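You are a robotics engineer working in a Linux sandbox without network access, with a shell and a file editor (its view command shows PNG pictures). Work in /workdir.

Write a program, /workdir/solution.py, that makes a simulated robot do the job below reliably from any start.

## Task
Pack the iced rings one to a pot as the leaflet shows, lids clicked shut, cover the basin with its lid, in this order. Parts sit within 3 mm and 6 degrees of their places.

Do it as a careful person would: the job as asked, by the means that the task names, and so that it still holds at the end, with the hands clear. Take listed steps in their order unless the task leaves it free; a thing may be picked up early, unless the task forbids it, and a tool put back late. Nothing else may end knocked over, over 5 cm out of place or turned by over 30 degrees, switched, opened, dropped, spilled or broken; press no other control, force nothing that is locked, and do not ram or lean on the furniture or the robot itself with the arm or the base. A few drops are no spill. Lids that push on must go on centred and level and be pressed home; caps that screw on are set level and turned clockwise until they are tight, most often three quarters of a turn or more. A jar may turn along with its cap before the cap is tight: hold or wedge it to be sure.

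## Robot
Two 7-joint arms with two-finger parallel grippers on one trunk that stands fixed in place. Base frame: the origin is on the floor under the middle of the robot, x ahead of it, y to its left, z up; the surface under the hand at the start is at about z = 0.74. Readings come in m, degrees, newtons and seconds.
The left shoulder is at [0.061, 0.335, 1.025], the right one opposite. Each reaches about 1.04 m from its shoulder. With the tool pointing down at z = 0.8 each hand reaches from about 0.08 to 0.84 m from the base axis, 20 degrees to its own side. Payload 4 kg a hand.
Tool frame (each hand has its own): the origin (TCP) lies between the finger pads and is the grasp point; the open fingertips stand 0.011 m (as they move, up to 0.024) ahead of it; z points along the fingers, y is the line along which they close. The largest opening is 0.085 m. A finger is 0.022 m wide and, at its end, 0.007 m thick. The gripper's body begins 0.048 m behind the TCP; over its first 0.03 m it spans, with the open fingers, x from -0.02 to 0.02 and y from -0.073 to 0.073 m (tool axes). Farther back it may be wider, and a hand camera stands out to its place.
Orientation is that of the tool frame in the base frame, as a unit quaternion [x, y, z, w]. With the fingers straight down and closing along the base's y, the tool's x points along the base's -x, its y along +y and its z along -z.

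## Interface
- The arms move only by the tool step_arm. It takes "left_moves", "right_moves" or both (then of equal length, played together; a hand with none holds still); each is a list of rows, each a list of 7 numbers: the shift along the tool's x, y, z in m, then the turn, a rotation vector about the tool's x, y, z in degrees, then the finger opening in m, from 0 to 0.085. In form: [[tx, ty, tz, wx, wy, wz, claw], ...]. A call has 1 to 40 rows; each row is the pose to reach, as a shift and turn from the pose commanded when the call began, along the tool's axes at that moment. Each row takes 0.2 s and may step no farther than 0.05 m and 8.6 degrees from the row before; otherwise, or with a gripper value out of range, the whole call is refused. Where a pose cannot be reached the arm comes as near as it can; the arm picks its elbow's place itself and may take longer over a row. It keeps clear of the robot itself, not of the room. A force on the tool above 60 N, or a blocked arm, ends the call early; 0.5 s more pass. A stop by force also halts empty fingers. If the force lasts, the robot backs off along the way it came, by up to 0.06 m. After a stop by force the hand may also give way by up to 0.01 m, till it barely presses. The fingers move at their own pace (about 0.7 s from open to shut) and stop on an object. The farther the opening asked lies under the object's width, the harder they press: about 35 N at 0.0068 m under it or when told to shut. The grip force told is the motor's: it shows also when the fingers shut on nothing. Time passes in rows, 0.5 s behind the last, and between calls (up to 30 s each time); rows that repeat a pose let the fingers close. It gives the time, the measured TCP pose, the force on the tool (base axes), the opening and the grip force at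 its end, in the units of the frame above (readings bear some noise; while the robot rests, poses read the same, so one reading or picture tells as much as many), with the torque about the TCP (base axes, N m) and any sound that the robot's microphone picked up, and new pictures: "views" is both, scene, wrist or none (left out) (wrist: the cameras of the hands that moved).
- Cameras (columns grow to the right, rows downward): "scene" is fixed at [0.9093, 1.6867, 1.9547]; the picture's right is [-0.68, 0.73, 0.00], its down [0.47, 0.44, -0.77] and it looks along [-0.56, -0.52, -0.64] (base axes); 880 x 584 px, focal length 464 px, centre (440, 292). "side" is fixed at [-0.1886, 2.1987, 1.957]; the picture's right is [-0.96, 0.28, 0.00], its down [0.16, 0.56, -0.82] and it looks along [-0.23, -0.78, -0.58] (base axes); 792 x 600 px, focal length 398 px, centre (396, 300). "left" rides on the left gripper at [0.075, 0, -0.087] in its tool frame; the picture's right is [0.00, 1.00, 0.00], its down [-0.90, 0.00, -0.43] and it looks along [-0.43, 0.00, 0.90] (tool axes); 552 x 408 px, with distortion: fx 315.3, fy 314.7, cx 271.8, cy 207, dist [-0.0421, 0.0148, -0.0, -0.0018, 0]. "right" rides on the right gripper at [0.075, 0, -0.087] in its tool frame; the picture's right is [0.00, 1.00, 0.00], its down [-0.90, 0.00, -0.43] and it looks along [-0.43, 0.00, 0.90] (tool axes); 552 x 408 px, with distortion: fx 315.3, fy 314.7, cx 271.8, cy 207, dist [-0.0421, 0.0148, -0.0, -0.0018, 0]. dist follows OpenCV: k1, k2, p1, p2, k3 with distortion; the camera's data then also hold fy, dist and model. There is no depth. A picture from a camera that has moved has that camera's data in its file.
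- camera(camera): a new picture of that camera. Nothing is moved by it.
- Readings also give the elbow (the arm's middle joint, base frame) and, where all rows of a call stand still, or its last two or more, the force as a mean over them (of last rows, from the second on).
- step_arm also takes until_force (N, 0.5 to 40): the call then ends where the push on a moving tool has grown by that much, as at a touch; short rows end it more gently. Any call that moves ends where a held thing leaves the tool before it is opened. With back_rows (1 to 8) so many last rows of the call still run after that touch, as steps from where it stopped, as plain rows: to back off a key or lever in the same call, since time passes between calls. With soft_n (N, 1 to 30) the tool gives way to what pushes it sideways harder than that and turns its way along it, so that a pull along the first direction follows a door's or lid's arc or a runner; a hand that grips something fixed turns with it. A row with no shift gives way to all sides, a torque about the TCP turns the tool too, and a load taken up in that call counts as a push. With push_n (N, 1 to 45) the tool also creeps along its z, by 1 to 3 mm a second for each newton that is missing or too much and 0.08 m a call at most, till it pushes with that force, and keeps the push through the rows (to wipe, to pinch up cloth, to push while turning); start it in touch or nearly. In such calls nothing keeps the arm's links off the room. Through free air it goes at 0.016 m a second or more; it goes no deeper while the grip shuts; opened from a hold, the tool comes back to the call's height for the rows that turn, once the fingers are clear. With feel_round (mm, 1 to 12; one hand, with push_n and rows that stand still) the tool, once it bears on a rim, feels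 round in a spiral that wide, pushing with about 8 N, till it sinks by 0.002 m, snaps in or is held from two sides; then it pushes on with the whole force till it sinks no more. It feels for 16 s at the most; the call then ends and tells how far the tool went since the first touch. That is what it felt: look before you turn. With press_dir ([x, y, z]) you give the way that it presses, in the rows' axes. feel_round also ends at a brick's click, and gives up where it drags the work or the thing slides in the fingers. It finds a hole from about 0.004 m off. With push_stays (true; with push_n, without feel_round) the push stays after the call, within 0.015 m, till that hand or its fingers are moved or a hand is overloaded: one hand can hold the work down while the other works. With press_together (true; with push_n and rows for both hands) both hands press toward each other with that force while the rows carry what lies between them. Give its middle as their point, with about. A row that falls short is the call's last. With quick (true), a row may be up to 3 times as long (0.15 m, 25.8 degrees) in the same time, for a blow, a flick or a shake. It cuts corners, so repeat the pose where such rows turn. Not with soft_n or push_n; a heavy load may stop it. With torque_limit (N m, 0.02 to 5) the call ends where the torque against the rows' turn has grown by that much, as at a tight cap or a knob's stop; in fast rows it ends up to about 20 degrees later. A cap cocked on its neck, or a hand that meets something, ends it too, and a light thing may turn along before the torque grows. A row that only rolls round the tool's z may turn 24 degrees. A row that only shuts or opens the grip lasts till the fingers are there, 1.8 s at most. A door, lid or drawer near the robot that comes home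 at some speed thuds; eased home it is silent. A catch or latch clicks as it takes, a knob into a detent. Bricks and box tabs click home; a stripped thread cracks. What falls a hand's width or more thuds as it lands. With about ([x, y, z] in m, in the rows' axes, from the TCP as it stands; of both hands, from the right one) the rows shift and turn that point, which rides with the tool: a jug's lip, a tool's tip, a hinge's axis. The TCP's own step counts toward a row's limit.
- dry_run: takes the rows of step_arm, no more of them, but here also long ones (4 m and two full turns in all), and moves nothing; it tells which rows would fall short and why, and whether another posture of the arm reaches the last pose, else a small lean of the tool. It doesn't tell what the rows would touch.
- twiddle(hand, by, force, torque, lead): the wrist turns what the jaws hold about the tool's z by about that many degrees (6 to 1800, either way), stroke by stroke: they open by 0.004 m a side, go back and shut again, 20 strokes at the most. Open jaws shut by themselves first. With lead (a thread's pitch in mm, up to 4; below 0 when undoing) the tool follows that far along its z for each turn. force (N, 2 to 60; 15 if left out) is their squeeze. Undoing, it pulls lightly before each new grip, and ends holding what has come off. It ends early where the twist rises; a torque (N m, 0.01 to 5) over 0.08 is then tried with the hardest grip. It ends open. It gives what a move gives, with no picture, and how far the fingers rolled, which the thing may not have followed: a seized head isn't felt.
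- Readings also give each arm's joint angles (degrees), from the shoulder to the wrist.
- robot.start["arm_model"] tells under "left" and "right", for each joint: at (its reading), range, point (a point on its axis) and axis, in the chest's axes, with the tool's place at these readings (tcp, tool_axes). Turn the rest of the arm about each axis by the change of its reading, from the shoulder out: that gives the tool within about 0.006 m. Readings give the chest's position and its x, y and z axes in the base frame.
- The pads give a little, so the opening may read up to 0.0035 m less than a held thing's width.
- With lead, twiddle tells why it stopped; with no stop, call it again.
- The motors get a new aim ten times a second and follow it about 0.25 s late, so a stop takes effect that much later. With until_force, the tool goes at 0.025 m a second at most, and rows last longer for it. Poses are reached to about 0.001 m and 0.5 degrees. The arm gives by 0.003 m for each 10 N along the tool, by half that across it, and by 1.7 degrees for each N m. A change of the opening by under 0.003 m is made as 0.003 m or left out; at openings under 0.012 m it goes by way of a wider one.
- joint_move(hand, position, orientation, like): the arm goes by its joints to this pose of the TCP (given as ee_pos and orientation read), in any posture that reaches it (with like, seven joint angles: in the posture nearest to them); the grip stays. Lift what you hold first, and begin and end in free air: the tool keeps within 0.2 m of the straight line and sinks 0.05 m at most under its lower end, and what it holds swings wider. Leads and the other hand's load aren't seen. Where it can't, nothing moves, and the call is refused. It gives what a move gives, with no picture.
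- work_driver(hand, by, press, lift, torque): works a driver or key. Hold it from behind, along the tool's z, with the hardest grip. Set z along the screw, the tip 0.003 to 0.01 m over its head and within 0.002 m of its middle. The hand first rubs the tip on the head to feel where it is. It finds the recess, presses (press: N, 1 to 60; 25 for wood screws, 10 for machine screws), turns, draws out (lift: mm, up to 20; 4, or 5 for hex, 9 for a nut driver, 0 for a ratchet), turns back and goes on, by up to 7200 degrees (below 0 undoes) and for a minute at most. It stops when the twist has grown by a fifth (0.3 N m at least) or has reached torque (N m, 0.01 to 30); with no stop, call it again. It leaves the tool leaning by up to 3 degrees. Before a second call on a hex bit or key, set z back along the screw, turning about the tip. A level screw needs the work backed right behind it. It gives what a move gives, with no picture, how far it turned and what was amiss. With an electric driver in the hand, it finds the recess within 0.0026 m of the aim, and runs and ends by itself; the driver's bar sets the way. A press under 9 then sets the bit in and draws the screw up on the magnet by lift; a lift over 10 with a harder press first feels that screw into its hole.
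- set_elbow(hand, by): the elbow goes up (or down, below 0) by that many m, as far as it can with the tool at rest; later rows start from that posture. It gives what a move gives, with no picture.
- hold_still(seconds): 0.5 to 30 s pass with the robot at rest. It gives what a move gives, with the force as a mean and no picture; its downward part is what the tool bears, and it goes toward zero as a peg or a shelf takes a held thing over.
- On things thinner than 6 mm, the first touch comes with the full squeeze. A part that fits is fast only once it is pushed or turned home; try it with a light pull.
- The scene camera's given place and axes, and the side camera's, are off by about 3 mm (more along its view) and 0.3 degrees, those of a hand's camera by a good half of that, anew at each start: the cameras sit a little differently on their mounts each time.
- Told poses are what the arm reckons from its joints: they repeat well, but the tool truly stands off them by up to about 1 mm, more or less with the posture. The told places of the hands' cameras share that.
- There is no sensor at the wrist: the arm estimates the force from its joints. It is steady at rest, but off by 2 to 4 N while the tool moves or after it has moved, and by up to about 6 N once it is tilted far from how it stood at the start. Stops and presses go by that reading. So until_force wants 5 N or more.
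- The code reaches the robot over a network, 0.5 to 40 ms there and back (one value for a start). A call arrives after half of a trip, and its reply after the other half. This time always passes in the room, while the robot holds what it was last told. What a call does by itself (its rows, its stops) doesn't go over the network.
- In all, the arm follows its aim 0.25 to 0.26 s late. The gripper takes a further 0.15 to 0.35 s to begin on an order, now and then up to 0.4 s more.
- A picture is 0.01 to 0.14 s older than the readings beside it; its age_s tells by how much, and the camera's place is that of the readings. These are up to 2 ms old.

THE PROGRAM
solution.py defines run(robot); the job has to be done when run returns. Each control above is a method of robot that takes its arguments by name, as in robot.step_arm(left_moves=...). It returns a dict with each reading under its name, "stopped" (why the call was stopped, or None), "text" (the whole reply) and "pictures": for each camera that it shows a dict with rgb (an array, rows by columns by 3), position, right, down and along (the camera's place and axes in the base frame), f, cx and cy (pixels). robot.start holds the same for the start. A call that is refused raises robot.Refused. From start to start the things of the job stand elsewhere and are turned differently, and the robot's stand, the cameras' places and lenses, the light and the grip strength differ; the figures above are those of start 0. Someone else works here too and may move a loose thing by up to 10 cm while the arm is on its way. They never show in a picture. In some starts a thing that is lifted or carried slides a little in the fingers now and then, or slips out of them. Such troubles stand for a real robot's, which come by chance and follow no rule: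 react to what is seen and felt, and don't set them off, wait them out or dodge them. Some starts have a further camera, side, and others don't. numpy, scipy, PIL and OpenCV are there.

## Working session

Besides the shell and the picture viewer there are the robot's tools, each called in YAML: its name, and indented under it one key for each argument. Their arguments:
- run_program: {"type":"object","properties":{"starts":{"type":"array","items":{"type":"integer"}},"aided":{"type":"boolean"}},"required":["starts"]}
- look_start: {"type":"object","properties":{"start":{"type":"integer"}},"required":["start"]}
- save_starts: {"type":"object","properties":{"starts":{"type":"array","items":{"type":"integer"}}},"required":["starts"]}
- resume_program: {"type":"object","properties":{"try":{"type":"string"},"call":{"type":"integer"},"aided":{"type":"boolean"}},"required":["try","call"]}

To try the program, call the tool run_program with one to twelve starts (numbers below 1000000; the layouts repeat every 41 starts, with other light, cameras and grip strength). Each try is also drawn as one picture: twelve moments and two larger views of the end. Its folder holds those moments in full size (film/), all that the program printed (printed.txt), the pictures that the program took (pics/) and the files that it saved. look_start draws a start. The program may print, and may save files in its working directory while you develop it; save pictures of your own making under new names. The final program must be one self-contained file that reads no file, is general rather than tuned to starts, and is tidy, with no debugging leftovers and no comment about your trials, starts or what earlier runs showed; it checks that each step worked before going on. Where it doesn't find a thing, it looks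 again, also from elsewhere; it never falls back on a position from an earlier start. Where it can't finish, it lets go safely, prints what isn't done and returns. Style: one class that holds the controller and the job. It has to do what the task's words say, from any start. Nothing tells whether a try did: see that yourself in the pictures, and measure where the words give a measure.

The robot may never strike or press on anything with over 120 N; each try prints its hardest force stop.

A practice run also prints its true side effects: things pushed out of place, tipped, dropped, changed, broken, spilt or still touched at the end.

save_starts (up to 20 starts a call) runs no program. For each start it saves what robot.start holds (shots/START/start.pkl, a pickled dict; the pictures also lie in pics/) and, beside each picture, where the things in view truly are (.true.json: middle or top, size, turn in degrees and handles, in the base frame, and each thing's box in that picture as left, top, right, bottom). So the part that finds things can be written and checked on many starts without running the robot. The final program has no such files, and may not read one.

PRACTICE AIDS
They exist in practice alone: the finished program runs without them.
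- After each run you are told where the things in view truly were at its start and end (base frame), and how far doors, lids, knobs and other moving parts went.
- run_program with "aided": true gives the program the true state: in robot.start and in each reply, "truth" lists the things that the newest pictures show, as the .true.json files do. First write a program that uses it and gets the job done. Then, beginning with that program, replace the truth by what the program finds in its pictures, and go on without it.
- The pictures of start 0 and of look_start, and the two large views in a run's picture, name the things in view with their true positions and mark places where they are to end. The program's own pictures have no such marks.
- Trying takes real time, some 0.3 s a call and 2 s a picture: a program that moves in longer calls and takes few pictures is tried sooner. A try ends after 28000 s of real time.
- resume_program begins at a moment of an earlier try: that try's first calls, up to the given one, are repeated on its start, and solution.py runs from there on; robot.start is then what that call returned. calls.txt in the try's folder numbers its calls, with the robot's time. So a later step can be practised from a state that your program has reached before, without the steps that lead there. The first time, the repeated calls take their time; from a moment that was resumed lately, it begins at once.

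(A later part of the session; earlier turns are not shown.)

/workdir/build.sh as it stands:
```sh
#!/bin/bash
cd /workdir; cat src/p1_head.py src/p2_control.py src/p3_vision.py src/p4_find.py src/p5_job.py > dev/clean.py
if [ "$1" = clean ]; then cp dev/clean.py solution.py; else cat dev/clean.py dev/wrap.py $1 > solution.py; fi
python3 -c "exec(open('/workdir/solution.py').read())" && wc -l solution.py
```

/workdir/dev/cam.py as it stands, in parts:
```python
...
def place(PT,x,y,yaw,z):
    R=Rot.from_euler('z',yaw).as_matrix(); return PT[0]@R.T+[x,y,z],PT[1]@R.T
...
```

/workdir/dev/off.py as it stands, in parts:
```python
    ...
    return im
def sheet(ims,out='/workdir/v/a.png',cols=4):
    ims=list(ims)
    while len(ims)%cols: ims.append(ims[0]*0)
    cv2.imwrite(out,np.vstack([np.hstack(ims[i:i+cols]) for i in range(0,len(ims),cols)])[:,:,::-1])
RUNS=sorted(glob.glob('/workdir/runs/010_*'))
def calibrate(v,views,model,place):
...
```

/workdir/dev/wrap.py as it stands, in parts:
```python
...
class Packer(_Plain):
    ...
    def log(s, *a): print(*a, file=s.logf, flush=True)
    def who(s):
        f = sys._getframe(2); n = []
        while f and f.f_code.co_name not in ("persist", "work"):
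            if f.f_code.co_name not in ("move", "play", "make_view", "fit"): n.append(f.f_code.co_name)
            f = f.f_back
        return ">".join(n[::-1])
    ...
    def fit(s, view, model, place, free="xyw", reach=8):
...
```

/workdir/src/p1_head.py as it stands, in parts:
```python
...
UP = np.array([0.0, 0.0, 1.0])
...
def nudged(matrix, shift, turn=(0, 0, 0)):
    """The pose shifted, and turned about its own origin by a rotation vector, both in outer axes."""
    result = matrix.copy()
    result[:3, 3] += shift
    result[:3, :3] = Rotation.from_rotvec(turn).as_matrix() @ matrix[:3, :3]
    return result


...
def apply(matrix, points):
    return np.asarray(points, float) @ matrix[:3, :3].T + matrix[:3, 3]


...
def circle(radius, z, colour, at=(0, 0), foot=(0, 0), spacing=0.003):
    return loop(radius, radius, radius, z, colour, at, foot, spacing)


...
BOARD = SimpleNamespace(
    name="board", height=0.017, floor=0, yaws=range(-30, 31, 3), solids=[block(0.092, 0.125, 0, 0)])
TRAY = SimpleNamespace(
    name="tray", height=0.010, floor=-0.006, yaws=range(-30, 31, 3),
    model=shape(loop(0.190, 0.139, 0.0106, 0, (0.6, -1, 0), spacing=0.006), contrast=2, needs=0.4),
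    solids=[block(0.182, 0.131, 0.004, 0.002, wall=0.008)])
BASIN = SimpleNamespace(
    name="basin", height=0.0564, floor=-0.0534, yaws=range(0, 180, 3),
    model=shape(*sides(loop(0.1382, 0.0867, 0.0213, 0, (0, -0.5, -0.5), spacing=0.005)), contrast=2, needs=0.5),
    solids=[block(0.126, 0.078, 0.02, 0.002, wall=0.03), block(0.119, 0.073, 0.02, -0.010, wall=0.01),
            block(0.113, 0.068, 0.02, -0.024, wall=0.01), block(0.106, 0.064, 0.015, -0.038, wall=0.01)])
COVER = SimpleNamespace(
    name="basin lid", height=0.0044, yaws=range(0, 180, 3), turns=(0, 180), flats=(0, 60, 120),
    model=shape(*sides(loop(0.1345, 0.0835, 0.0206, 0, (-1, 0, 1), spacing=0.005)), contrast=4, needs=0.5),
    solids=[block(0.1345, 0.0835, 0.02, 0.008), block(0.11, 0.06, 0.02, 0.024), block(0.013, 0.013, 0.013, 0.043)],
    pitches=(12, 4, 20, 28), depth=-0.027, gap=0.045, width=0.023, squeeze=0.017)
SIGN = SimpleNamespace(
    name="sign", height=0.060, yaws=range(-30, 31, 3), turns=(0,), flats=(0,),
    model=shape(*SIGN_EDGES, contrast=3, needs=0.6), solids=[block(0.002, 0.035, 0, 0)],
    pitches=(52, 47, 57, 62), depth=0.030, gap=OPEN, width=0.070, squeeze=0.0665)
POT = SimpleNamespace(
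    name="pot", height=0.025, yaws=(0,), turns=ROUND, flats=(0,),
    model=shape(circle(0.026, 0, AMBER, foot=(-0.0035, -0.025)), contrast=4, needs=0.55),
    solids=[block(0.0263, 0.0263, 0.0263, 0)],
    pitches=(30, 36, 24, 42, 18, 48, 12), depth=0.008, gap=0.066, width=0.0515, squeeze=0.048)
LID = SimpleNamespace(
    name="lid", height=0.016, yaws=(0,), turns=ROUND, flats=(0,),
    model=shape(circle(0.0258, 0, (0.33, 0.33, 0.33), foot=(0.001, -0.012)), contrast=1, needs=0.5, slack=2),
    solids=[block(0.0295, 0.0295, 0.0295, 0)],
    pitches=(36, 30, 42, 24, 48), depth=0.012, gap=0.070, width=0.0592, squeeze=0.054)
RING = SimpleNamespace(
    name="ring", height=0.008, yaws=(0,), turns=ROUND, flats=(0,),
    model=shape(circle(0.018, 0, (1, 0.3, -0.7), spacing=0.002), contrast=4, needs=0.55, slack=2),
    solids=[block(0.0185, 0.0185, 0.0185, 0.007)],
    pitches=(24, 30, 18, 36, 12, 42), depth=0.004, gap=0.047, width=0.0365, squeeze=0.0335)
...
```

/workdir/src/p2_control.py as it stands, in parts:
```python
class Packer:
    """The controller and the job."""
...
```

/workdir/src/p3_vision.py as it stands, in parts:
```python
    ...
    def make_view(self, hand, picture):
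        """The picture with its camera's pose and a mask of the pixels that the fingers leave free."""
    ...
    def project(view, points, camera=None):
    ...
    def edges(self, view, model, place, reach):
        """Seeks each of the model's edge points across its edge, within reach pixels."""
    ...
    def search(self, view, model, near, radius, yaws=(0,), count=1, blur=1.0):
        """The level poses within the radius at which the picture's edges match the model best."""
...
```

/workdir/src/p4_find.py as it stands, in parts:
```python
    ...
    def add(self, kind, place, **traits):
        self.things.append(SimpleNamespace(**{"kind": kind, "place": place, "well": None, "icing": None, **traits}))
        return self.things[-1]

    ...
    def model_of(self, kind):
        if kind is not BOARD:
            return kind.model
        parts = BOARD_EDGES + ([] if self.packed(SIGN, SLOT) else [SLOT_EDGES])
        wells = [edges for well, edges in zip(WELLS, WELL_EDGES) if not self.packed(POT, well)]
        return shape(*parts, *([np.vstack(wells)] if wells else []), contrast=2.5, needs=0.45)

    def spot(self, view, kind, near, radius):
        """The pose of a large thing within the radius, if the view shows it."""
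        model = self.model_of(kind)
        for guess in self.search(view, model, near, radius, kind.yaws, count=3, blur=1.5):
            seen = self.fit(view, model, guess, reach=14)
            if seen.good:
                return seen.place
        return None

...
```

run_program:
  starts: [0]
  aided: true

```text
start 0: the program ran to its end; ended at 86 s after 28 calls; force stops 0; side effects: none; picture: runs/011_start0/film.png
truly, at the start (base frame, m): filling board middle [0.67, 0.081, 0.748], turned -92.0 degrees; biscuit pot middle [0.424, -0.135, 0.756], turned -88.0 degrees; iced ring middle [0.552, 0.472, 0.75], turned 143.0 degrees; biscuit pot middle [0.427, -0.221, 0.756], turned -88.0 degrees; iced ring middle [0.663, 0.519, 0.75], turned -167.0 degrees; biscuit pot middle [0.43, -0.307, 0.756], turned -88.0 degrees; iced ring middle [0.584, 0.514, 0.75], turned -117.0 degrees; biscuit pot middle [0.503, -0.132, 0.756], turned -88.0 degrees; iced ring middle [0.569, 0.395, 0.75], turned -67.0 degrees; biscuit pot middle [0.506, -0.218, 0.756], turned -88.0 degrees; iced ring middle [0.615, 0.555, 0.75], turned -17.0 degrees; biscuit pot middle [0.509, -0.304, 0.756], turned -88.0 degrees; iced ring middle [0.6, 0.436, 0.75], turned 33.0 degrees; flavour sign middle [0.727, -0.211, 0.774], turned -88.0 degrees; pot lid middle [0.582, -0.13, 0.752], turned -88.0 degrees; pot lid middle [0.585, -0.216, 0.752], turned -88.0 degrees
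truly, at the end (base frame, m): filling board middle [0.67, 0.081, 0.748], turned -92.0 degrees; biscuit pot middle [0.424, -0.135, 0.756], turned -88.0 degrees; iced ring middle [0.552, 0.472, 0.75], turned 143.0 degrees; biscuit pot middle [0.427, -0.221, 0.756], turned -88.0 degrees; iced ring middle [0.663, 0.519, 0.75], turned -167.0 degrees; biscuit pot middle [0.43, -0.307, 0.756], turned -88.0 degrees; iced ring middle [0.584, 0.514, 0.75], turned -117.0 degrees; biscuit pot middle [0.503, -0.132, 0.756], turned -88.0 degrees; iced ring middle [0.569, 0.395, 0.75], turned -67.0 degrees; biscuit pot middle [0.506, -0.218, 0.756], turned -88.0 degrees; iced ring middle [0.615, 0.555, 0.75], turned -17.0 degrees; biscuit pot middle [0.509, -0.304, 0.756], turned -88.0 degrees; iced ring middle [0.6, 0.436, 0.75], turned 33.0 degrees; flavour sign middle [0.727, -0.211, 0.774], turned -88.0 degrees; pot lid middle [0.582, -0.13, 0.752], turned -88.0 degrees; pot lid middle [0.585, -0.216, 0.752], turned -88.0 degrees
check the left camera: the board is not where it was
check the left camera: the board is not where it was
check the left camera: the board is not where it was
check the left camera: the board is not where it was
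check the left camera: the board is not where it was
Not done: check the left camera, find the tray and the basin, set pot 1, set pot 2, set pot 3, set pot 4, set pot 5, set pot 6, fill pot 1, fill pot 2, fill pot 3, fill pot 4, fill pot 5, fill pot 6, shut pot 1, shut pot 2, shut pot 3, shut pot 4, shut pot 5, shut pot 6, set the sign up, cover the basin.
```

```bash
cd /workdir && cat > dev/lib.py <<'E'
import sys,glob,pickle,time,re,os
import numpy as np, cv2
np.set_printoptions(suppress=True,precision=4,linewidth=170)
exec(''.join(open('/workdir/src/'+f).read() for f in sorted(os.listdir('/workdir/src')) if f.endswith('.py')))
KINDS={k.name:k for k in (BOARD,TRAY,BASIN,COVER,SIGN,POT,LID,RING)}
def rundir(r):
    return r if r.startswith('/') else '/workdir/runs/'+r.replace('runs/','')
def load(run,n=None):
    f=run if n is None else f'{rundir(run)}/v{n:03d}.pkl'
    d=pickle.load(open(f,'rb')); pic=d['picture']; pic['rgb']=cv2.imdecode(pic['rgb'],1)
    P=Packer(SimpleNamespace(start=d['state'])); P.mount=d['mount']
    for nm,pl,we,ic in d['things']:
        t=P.add(KINDS[nm],pl,well=we,icing=ic)
        for a,k in(('board',BOARD),('tray',TRAY),('basin',BASIN),('cover',COVER)):
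            if t.kind is k: setattr(P,a,t)
    if d['load']: P.load=SimpleNamespace(thing=SimpleNamespace(kind=KINDS[d['load'][0]]),held=d['load'][1],hand=d['hand'])
    w=P.make_view(d['hand'],pic); w.rgb=pic['rgb']; t=d['state'].get('truth') or []; w.truth=t['things'] if isinstance(t,dict) else t
    w.name=f.split('start')[1].replace('.pkl','')+' '+d['step']; w.who=d['who']; w.step=d['step']; w.d=d
    return P,w
def views(pat,who='',step=''):
    for run in sorted(glob.glob(rundir(pat))):
        cur='';last=''
        for l in open(run+'/log.txt'):
            if l.startswith('====='): cur=l
            elif l.startswith('   view'):
                if re.search(who,last) and re.search(step,cur): yield load(run,int(l.split()[1]))
            elif re.match(r'\s*\d+\.\d [lr] ',l): last=l.split()[2]
def draw(P,w,items,mask=True):
    im=w.rgb.copy()
    if mask:
        c=cv2.findContours(w.free,cv2.RETR_LIST,cv2.CHAIN_APPROX_NONE)[0]; cv2.drawContours(im,c,-1,(255,0,255),1)
    for m,T in items:
        e=P.edges(w,m,T,3); Q=P.project(w,apply(T,e.points))
        for p,s,f,o in zip(Q,e.shown,e.found,e.offset):
            if s: cv2.circle(im,(int(round(p[0])),int(round(p[1]))),1,(0,255,0) if f and abs(o)<m.slack else (255,0,0),-1)
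    cv2.putText(im,w.name,(5,20),0,0.6,(255,0,0),2)
    return im
def crop(P,w,im,pt,size=(184,136),k=3):
    p=P.project(w,np.array([pt]))[0]; im=cv2.resize(cv2.getRectSubPix(im,size,tuple(map(float,p))),None,fx=k,fy=k,interpolation=cv2.INTER_CUBIC)
    cv2.putText(im,w.name,(5,20),0,0.6,(255,0,0),2); return im
def sheet(ims,out='/workdir/v/a.png',cols=4):
    ims=list(ims); cols=min(cols,len(ims))
    while len(ims)%cols: ims.append(ims[0]*0)
    cv2.imwrite(out,np.vstack([np.hstack(ims[i:i+cols]) for i in range(0,len(ims),cols)])[:,:,::-1])
def near(w,name,p):
    t=[x for x in w.truth if x['name']==name]
    return min(t,key=lambda x:np.linalg.norm(np.array(x['centre'][:2])-p[:2])) if t else None
E
cat > dev/see.py <<'E'
exec(open('/workdir/dev/lib.py').read())
ims=[]; run=None
for a in sys.argv[1:]:
    if 'start' in a: run=a; continue
    lo,_,hi=a.partition('-')
    for n in range(int(lo),int(hi or lo)+1):
        P,w=load(run,n); ims.append(draw(P,w,[],mask=bool(os.environ.get('M'))))
sheet(ims,cols=4 if len(ims)>6 else 3)
E
cut -c1-220 runs/011_start0/log.txt | head -32; M=1 python3 dev/see.py 011_start0 1-6
```

```text
===== find the board 0
  19.9 r wrapped>get_ready>find>overlook>travel n12 p [ 0.5643 -0.1191  1.108 ] y0 pi26 e [-0.   0.9  0.3] 0.2 F [-0.7, 0.2, -1.3] w 0.0851 0.1 q [ 28  16  -2  82  15  61 -34] ey -0.28 
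   view 1
     fit BOARD spot ok sup 1.00 sh 1.00 [0.6714 0.0831 0.757 ] y-2.5 d [-0.1  0.6  0. ] err [1.4 2.1] top 0.757 tilt 0
===== check the right camera 13
  24.2 r wrapped>calibrate>overlook>travel n13 p [0.6146 0.0445 0.9595] y35 pi28 e [0.2 0.5 0.3] 0.2 F [-1.0, 0.5, -1.0] w 0.0851 0.0 q [ 26  36 -14  81  14  37  -9] ey -0.23 
   view 2
     fit BOARD spot ok sup 1.00 sh 1.00 [0.6697 0.0831 0.757 ] y-2.5 d [-0.2 -0.   0. ] err [-0.3  2.1] top 0.757 tilt 0
     fit BOARD calibrate ok sup 1.00 sh 1.00 [0.6698 0.0831 0.7568] y-2.5 d [ 0.  -0.  -0.2] err [-0.2  2.1] top 0.757 tilt 0
  27.2 r wrapped>calibrate>overlook>travel n10 p [0.6182 0.0108 0.8521] y54 pi45 e [ 0.  -0.   0.4] 0.2 F [-2.3, 1.1, -1.4] w 0.0851 0.1 q [ -2  49 -35 103  22  -4  18] ey -0.35 
   view 3
     fit BOARD spot ok sup 1.00 sh 0.92 [0.6693 0.0827 0.757 ] y-2.4 d [-0.5 -0.4  0. ] err [-0.7  1.7] top 0.757 tilt 0
     fit BOARD calibrate ok sup 1.00 sh 0.92 [0.6693 0.0826 0.757 ] y-2.4 d [ 0.  -0.1  0. ] err [-0.7  1.6] top 0.757 tilt 0
  31.5 r wrapped>calibrate>overlook>travel n16 p [0.5731 0.0887 0.8688] y-3 pi45 e [ 0.5  0.1 -0.3] 0.2 F [-1.5, 0.3, -1.6] w 0.0851 0.1 q [ 90  64  68  92 -42  26 -28] ey 0.05 
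   view 4
     fit BOARD spot ok sup 0.94 sh 0.92 [0.6707 0.0826 0.757 ] y-2.5 d [-0.1 -0.   0. ] err [0.7 1.6] top 0.757 tilt 0
     fit BOARD calibrate ok sup 0.94 sh 0.92 [0.6708 0.0826 0.7566] y-2.4 d [ 0.1 -0.1 -0.4] err [0.8 1.6] top 0.757 tilt 0
===== check the left camera 21
  36.8 r wrapped>calibrate>overlook>travel>park>travel n22 p [ 0.4395 -0.2597  1.0907] y-0 pi10 e [-0.5  0.3  0.7] 0.2 F [-1.0, 1.2, -0.9] w 0.0851 0.1 q [ 88   9  88  98 -10  72   2] ey -0.26 
  41.1 l wrapped>calibrate>overlook>travel n19 p [0.604  0.1068 0.9582] y-23 pi28 e [-2.1 -1.3 -1. ] 0.3 F [-2.1, -1.2, -0.7] w 0.0851 0.1 q [20 26 -4 98  3 29 -2] ey 0.27 
   view 5
     fit BOARD spot NO sup 0.00 sh 1.00 [0.6718 0.0773 0.757 ] y-2.2 d [0.4 0.3 0. ] err [ 1.8 -3.7] top 0.757 tilt 0
     fit BOARD spot NO sup 0.00 sh 1.00 [ 0.6691 -0.0023  0.757 ] y-2.3 d [-0.8  1.6  0. ] err [ -0.9 -83.3] top 0.757 tilt 0
     fit BOARD spot NO sup 0.00 sh 0.89 [0.6755 0.1568 0.757 ] y-2.3 d [-1.9  0.2  0. ] err [ 5.5 75.8] top 0.757 tilt 0
  44.1 l wrapped>calibrate>find_again>find>overlook>travel n10 p [0.5937 0.0818 1.1078] y-0 pi25 e [-0.6  0.2  0.1] 0.3 F [-1.6, -1.9, -1.7] w 0.0851 0.1 q [ 37  22   8  73  10  63 -32] ey 0.24 
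   view 6
     fit BOARD spot ok sup 1.00 sh 1.00 [0.6736 0.078  0.757 ] y-2.3 d [ 0.6 -0.6  0. ] err [ 3.6 -3. ] top 0.757 tilt 0
!!!! RuntimeError('the board is not where it was')
  45.9 l recover n4 p [0.5937 0.0819 1.1077] y-0 pi25 e [-0.   0.1 -0.1] 0.0 F [-1.5, -1.9, -1.7] w 0.0851 0.0 q [ 37  22   8  73  10  63 -32] ey 0.24 
  47.2 l recover>travel n4 p [0.5937 0.0819 1.1078] y-0 pi25 e [-0.   0.1  0. ] 0.0 F [-1.5, -1.9, -1.7] w 0.0851 0.1 q [ 37  22   8  73  10  63 -32] ey 0.24 
  49.7 l wrapped>calibrate>overlook>travel n10 p [0.6106 0.105  0.959 ] y-23 pi28 e [ 0.8  0.3 -0.2] 0.2 F [-0.7, -1.8, -0.6] w 0.0851 0.0 q [20 26 -4 96  3 29 -2] ey 0.27 
   view 7
```

View /workdir/v/a.png

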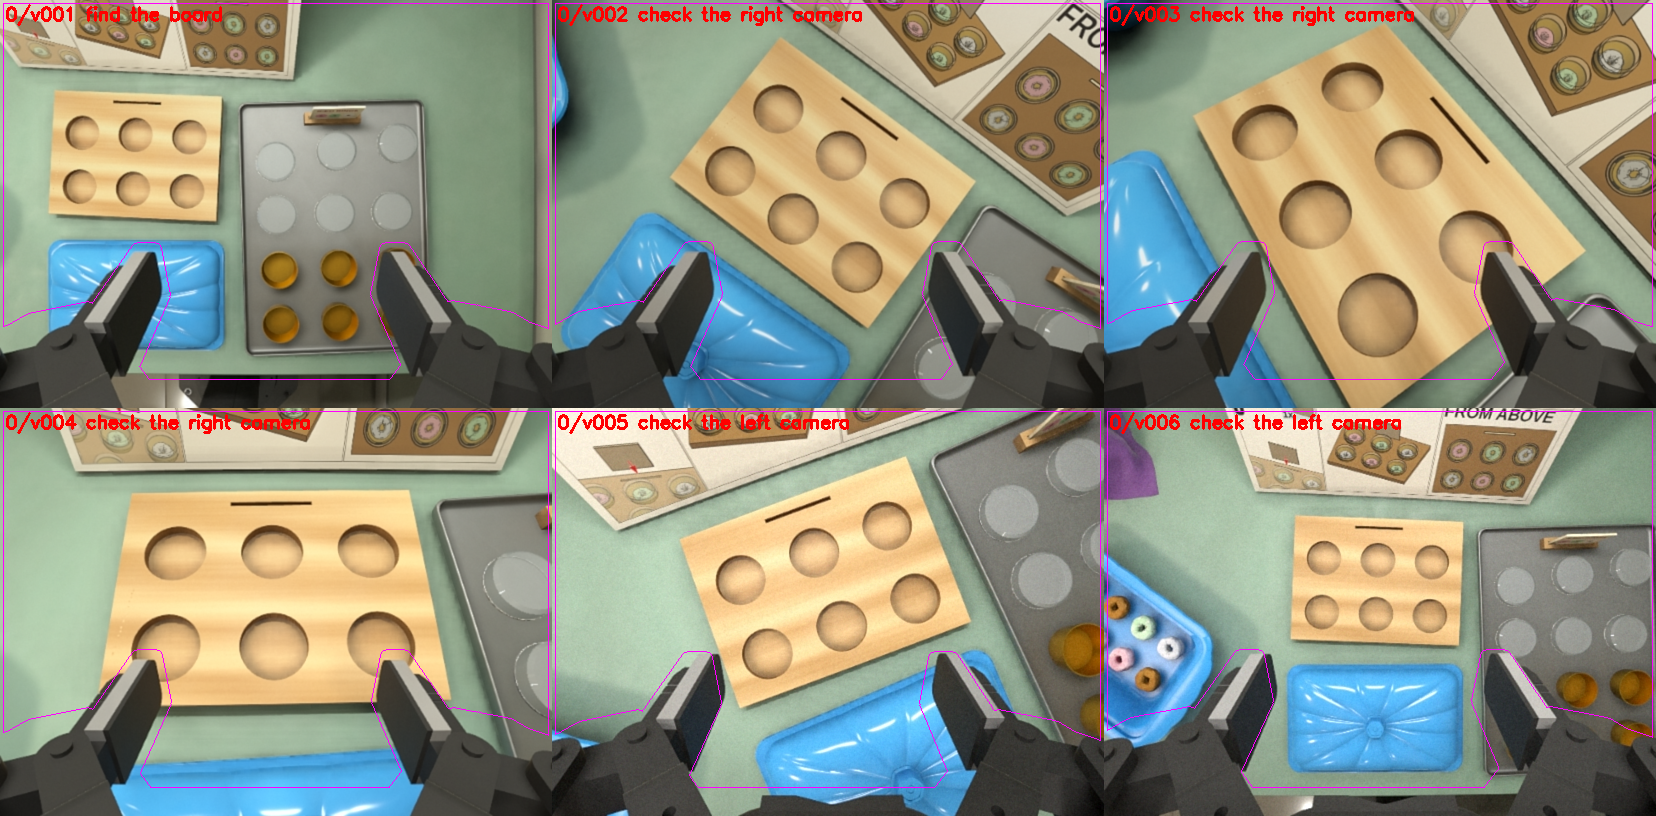

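```bash
cd /workdir && python3 - <<'E'
s=open('src/p4_find.py').read()
s=s.replace('''            seen = self.fit(view, model, guess, reach=14)
            if seen.good:
                return seen.place
''','''            seen = self.fit(view, model, guess, "xyzw")
            error = seen.place[2, 3] - near[2, 3]
            if seen.good and abs(error) < 0.012:
                return nudged(seen.place, -error * UP)
''').replace("contrast=2.5, needs=0.45)","contrast=2.5, needs=0.45, slack=2)")
open('src/p4_find.py','w').write(s)
s=open('src/p1_head.py').read()
s=s.replace("contrast=2, needs=0.4)","contrast=2, needs=0.4, slack=1.5)").replace("spacing=0.005)), contrast=2, needs=0.5),","spacing=0.005)),\n                contrast=2, needs=0.5, slack=1.5),").replace("spacing=0.005)), contrast=4, needs=0.5),","spacing=0.005)),\n                contrast=4, needs=0.5, slack=2),")
open('src/p1_head.py','w').write(s)
E
sed -i 's/if f.f_code.co_name not in ("move", "play", "make_view", "fit")/if f.f_code.co_name not in ("move", "play", "make_view", "fit", "wrapped")/' dev/wrap.py; ./build.sh
```

```text
977 solution.py
```

run_program:
  starts: [0]
  aided: true

```text
start 0: the program ran to its end; ended at 363 s after 111 calls; force stops 0; side effects: none; picture: runs/012_start0/film.png
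truly, at the start (base frame, m): filling board middle [0.67, 0.081, 0.748], turned -92.0 degrees; biscuit pot middle [0.424, -0.135, 0.756], turned -88.0 degrees; iced ring middle [0.552, 0.472, 0.75], turned 143.0 degrees; biscuit pot middle [0.427, -0.221, 0.756], turned -88.0 degrees; iced ring middle [0.663, 0.519, 0.75], turned -167.0 degrees; biscuit pot middle [0.43, -0.307, 0.756], turned -88.0 degrees; iced ring middle [0.584, 0.514, 0.75], turned -117.0 degrees; biscuit pot middle [0.503, -0.132, 0.756], turned -88.0 degrees; iced ring middle [0.569, 0.395, 0.75], turned -67.0 degrees; biscuit pot middle [0.506, -0.218, 0.756], turned -88.0 degrees; iced ring middle [0.615, 0.555, 0.75], turned -17.0 degrees; biscuit pot middle [0.509, -0.304, 0.756], turned -88.0 degrees; iced ring middle [0.6, 0.436, 0.75], turned 33.0 degrees; flavour sign middle [0.727, -0.211, 0.774], turned -88.0 degrees; pot lid middle [0.582, -0.13, 0.752], turned -88.0 degrees; pot lid middle [0.585, -0.216, 0.752], turned -88.0 degrees
truly, at the end (base frame, m): filling board middle [0.67, 0.081, 0.748], turned -92.0 degrees; biscuit pot middle [0.476, -0.139, 0.756], turned -94.0 degrees; iced ring middle [0.552, 0.472, 0.75], turned 143.0 degrees; biscuit pot middle [0.427, -0.221, 0.756], turned -88.0 degrees; iced ring middle [0.663, 0.519, 0.75], turned -167.0 degrees; biscuit pot middle [0.43, -0.307, 0.756], turned -88.0 degrees; iced ring middle [0.584, 0.514, 0.75], turned -117.0 degrees; biscuit pot middle [0.703, 0.16, 0.759], turned -81.0 degrees; iced ring middle [0.569, 0.395, 0.75], turned -67.0 degrees; biscuit pot middle [0.506, -0.219, 0.756], turned -88.0 degrees; iced ring middle [0.615, 0.555, 0.75], turned -17.0 degrees; biscuit pot middle [0.513, -0.308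, 0.756], turned -93.0 degrees; iced ring middle [0.6, 0.436, 0.75], turned 33.0 degrees; flavour sign middle [0.727, -0.211, 0.774], turned -88.0 degrees; pot lid middle [0.582, -0.13, 0.752], turned -88.0 degrees; pot lid middle [0.585, -0.216, 0.752], turned -88.0 degrees
set pot 1: the pot cannot be lined up with its place
set pot 1: the pot cannot be lined up with its place
set pot 1: the pot does not sit in its well
set pot 1: the pot does not go into its well
set pot 1: the pot is not where it was
Not done: set pot 1, set pot 2, set pot 3, set pot 4, set pot 5, set pot 6, fill pot 1, fill pot 2, fill pot 3, fill pot 4, fill pot 5, fill pot 6, shut pot 1, shut pot 2, shut pot 3, shut pot 4, shut pot 5, shut pot 6, set the sign up, cover the basin.
```

```bash
cd /workdir && cut -c1-230 runs/012_start0/log.txt | sed -n '/find the tray/,$p' | head -64; M=1 python3 dev/see.py 012_start0 11-18
```

```text
===== find the tray and the basin 35
  56.5 l survey>find>overlook>travel n22 p [0.508  0.4133 1.1082] y0 pi26 e [-0.5 -0.   0.5] 0.4 F [-1.3, -0.3, -0.3] w 0.0851 0.0 q [ -83   16  -85   97 -161  -56  174] ey 0.44 
   view 8
     fit BASIN spot ok sup 1.00 sh 1.00 [0.5919 0.473  0.7965] y53.3 d [0.2 1.1 0.1] 
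  61.8 l survey>find>overlook>travel n16 p [0.4366 0.1357 1.1079] y0 pi26 e [-0.2 -0.4  0.2] 0.2 F [-1.4, -0.1, -0.2] w 0.0851 0.0 q [ -35   11  -84   99 -148  -65  122] ey 0.38 
   view 9
     fit COVER spot ok sup 1.00 sh 0.91 [0.4589 0.0838 0.7448] y90.0 d [0.5 0.2 0.4] 
  67.5 l survey>find>overlook>travel>park>travel n16 p [0.4298 0.42   1.0904] y0 pi10 e [-0.2 -0.   0.4] 0.3 F [-0.5, -1.5, -0.3] w 0.0851 0.0 q [ -78   35 -104   95 -141  -85  153] ey 0.56 
  69.6 r survey>find>overlook>travel n8 p [ 0.4838 -0.1763  1.1081] y-0 pi26 e [ 0.1 -0.2  0.4] 0.2 F [-0.6, 0.7, -0.7] w 0.0851 0.1 q [105  15  97 100 -11  57  -8] ey -0.22 
   view 10
     fit TRAY spot ok sup 0.75 sh 0.91 [ 0.5605 -0.2171  0.7535] y1.8 d [-1.8 -0.4  3.5] 
===== set pot 1 51
  73.7 r set_pot>fetch>gather>overlook>travel n13 p [ 0.4065 -0.22    0.9164] y-0 pi26 e [ 0.7  0.3 -0.2] 0.2 F [-0.6, 0.8, -0.1] w 0.0851 0.1 q [ 92  14  77 137 -20  16   0] ey -0.23 
   view 11
     fit POT notice ok sup 1.00 sh 1.00 [ 0.4271 -0.2206  0.769 ] y-0.0 d [-0.5 -0.3  0. ] err [0.1 0.4] top 0.769 tilt 0
     fit POT notice ok sup 0.88 sh 1.00 [ 0.5089 -0.3039  0.769 ] y-0.0 d [0.3 0.4 0. ] err [-0.1  0.1] top 0.769 tilt 0
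     fit POT notice ok sup 0.71 sh 1.00 [ 0.5047 -0.2186  0.769 ] y-0.0 d [0.7 0.2 0. ] err [-1.3 -0.6] top 0.769 tilt 0
     fit POT notice ok sup 0.62 sh 1.00 [ 0.5024 -0.1329  0.769 ] y-0.0 d [1.3 3.4 0. ] err [-0.6 -0.9] top 0.769 tilt 0
     fit POT notice ok sup 0.98 sh 0.92 [ 0.43   -0.3066  0.769 ] y-0.0 d [-2.1 -0.8  0. ] err [-0.   0.4] top 0.769 tilt 0
     fit POT notice ok sup 0.98 sh 0.88 [ 0.4243 -0.1348  0.769 ] y-0.0 d [-1.8  0.   0. ] err [0.3 0.2] top 0.769 tilt 0
   plan right pot [ 0.502 -0.133] yaw 20 pitch 30 clear 14.4 t 0.0
  76.8 r set_pot>fetch>travel n10 p [ 0.499  -0.1333  0.8479] y20 pi30 e [-0.5  0.6 -0.1] 0.3 F [-0.7, 0.2, -0.7] w 0.0659 0.1 q [ 27  27   1 127 -31  -5  26] ey -0.25 
   view 12
     fit POT notice NO sup 1.00 sh 0.23 [ 0.5064 -0.2175  0.769 ] y-0.0 d [1.7 1.1 0. ] err [0.4 0.5] top 0.769 tilt 0
     fit POT notice ok sup 1.00 sh 1.00 [ 0.5035 -0.1316  0.769 ] y-0.0 d [1.  1.2 0. ] err [0.5 0.4] top 0.769 tilt 0
     fit POT notice ok sup 0.88 sh 0.46 [ 0.4248 -0.1343  0.769 ] y-0.0 d [0.5 0.4 0. ] err [0.8 0.7] top 0.769 tilt 0
     fit POT notice ok sup 0.88 sh 0.46 [ 0.4248 -0.1343  0.769 ] y-0.0 d [-2.6  0.   0. ] err [0.8 0.7] top 0.769 tilt 0
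     fit POT notice NO sup 1.00 sh 0.23 [ 0.5064 -0.2175  0.769 ] y-0.0 d [-0.5  0.9  0. ] err [0.4 0.5] top 0.769 tilt 0
  81.0 r set_pot>fetch>take>lower n16 p [ 0.5009 -0.1322  0.8049] y20 pi30 e [0.4 0.5 0.6] 0.3 F [-1.5, -0.6, 0.3] w 0.0666 0.0 q [ 19  35  -9 128 -32 -15  28] ey -0.26 
   view 13
     fit POT take ok sup 0.71 sh 1.00 [ 0.5039 -0.1323  0.769 ] y-0.0 d [ 0.5 -0.7  0. ] err [ 0.9 -0.3] top 0.769 tilt 0
  83.5 r set_pot>fetch>take>lower n10 p [ 0.5009 -0.1335  0.7837] y20 pi30 e [-0.1 -0.1 -0.6] 0.2 F [-0.9, 0.0, 0.9] w 0.0659 0.0 q [ 17  38 -11 129 -27 -19  24] ey -0.26 
  85.5 r set_pot>fetch>take n3 p [ 0.5008 -0.1335  0.7845] y20 pi30 e [-0.2 -0.1  0.4] 0.1 F [-1.1, -0.3, 1.2] w 0.0506 8.6 q [ 17  38 -11 129 -27 -19  24] ey -0.26 
  89.8 r set_pot>line_up>travel n19 p [0.6452 0.1133 0.8589] y38 pi30 e [-0.4  0.1  0.4] 0.4 F [-1.6, 0.7, -2.6] w 0.0506 8.3 q [ 46  49  18  76 -30  28  22] ey -0.1 
   view 14
     fit BOARD still_there ok sup 1.00 sh 0.61 [0.6699 0.0816 0.757 ] y-2.4 d [-0.4  2.1  0. ] err [-0.1  0.6] top 0.757 tilt 0
  91.8 r set_pot>line_up>travel n7 p [0.7005 0.158  0.8584] y38 pi30 e [-0.  -0.2 -0.1] 0.3 F [-1.6, 0.6, -1.5] w 0.0506 8.7 q [ 45  59  22  54 -28  40  16] ey -0.08 
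  96.0 r set_pot>line_up>lower n18 p [0.7004 0.1583 0.8056] y38 pi30 e [-0.1  0.1  0.1] 0.4 F [-2.0, 1.1, 0.0] w 0.0506 8.6 q [ 44  63  19  56 -29  35  17] ey -0.07 
   view 15
     fit POT line_up ok sup 0.57 sh 0.71 [0.7015 0.1611 0.7901] y37.5 d [-1.5  0.6  0. ] err [-1.5  1.1] top 0.79 tilt 0
     fit BOARD still_there NO sup 0.96 sh 0.20 [0.67   0.0815 0.757 ] y-2.4 d [ 0.1 -0.   0. ] err [0.  0.5] top 0.757 tilt 0
  98.7 r set_pot>line_up>travel n10 p [0.6467 0.1144 0.8587] y38 pi30 e [ 0.  -0.3  0.2] 0.4 F [-1.4, 1.0, -0.3] w 0.0506 8.3 q [ 46  50  18  75 -30  29  22] ey -0.1 
   view 16
     fit BOARD still_there ok sup 1.00 sh 0.61 [0.6697 0.0816 0.757 ] y-2.4 d [-0.1 -0.   0. ] err [-0.3  0.6] top 0.757 tilt 0
 100.6 r set_pot>line_up>travel n7 p [0.7014 0.1578 0.8582] y38 pi30 e [-0.5  0.2 -0.3] 0.2 F [-1.7, 0.4, -1.6] w 0.0506 8.6 q [ 45  59  22  54 -28  40  16] ey -0.08 
 104.9 r set_pot>line_up>lower n18 p [0.702  0.1581 0.8054] y38 pi30 e [ 0.1  0.5 -0.1] 0.2 F [-1.9, -0.2, -0.3] w 0.0506 8.5 q [ 45  63  20  56 -29  35  17] ey -0.07 
   view 17
     fit POT line_up NO sup 0.51 sh 0.71 [0.7031 0.1607 0.7899] y37.6 d [-0. -0.  0.] err [-1.9  0.7] top 0.79 tilt 1
     fit BOARD still_there NO sup 1.00 sh 0.19 [0.6699 0.0813 0.757 ] y-2.4 d [ 0.2 -0.2  0. ] err [-0.1  0.3] top 0.757 tilt 0
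 107.5 r set_pot>line_up>travel n10 p [0.6469 0.1147 0.8585] y38 pi30 e [ 0.4 -0.  -0. ] 0.2 F [-1.2, 2.6, -0.3] w 0.0506 8.5 q [ 46  50  18  75 -29  29  22] ey -0.1 
   view 18
     fit BOARD still_there ok sup 1.00 sh 0.61 [0.6699 0.0817 0.757 ] y-2.4 d [0.2 0.2 0. ] err [-0.1  0.7] top 0.757 tilt 0
 109.5 r set_pot>line_up>travel n7 p [0.7017 0.1577 0.8588] y38 pi30 e [-0.4 -0.   0.3] 0.3 F [-2.1, 1.0, -0.6] w 0.0506 8.7 q [ 45  59  21  54 -28  40  16] ey -0.08 
 113.7 r set_pot>line_up>lower n18 p [0.7021 0.158  0.8059] y38 pi30 e [0.  0.3 0.4] 0.3 F [-2.2, 0.8, 0.3] w 0.0506 8.9 q [ 44  63  19  56 -29  35  17] ey -0.07 
   view 19
     fit POT line_up NO sup 0.53 sh 0.73 [0.7033 0.1606 0.7904] y37.6 d [ 0.2 -0.2  0. ] err [-1.7  0.6] top 0.791 tilt 0
     fit BOARD still_there NO sup 1.00 sh 0.19 [0.6701 0.0813 0.757 ] y-2.4 d [ 0.2 -0.4  0. ] err [0.1 0.3] top 0.757 tilt 0
 116.2 r set_pot>line_up>travel n10 p [0.6467 0.1145 0.8585] y38 pi30 e [-0.  -0.4 -0. ] 0.2 F [-1.6, 0.8, -1.1] w 0.0506 8.7 q [ 47  50  19  75 -30  29  22] ey -0.1 
   view 20
     fit BOARD still_there ok sup 1.00 sh 0.61 [0.6699 0.0816 0.757 ] y-2.4 d [-0.  -0.1  0. ] err [-0.1  0.6] top 0.757 tilt 0
 118.2 r set_pot>line_up>travel n7 p [0.7016 0.1571 0.8587] y38 pi30 e [-0.4 -0.6  0.2] 0.2 F [-1.7, 1.4, -0.5] w 0.0506 8.7 q [ 45  59  22  54 -28  40  16] ey -0.08 
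 122.5 r set_pot>line_up>lower n18 p [0.7023 0.1577 0.8059] y38 pi30 e [0.3 0.  0.4] 0.2 F [-1.1, 1.0, 0.9] w 0.0506 8.9 q [ 45  63  20  56 -29  35  17] ey -0.07 
   view 21
     fit POT line_up ok sup 0.57 sh 0.71 [0.7034 0.1605 0.7904] y37.6 d [0.  0.1 0. ] err [-1.6  1.5] top 0.791 tilt 1
```

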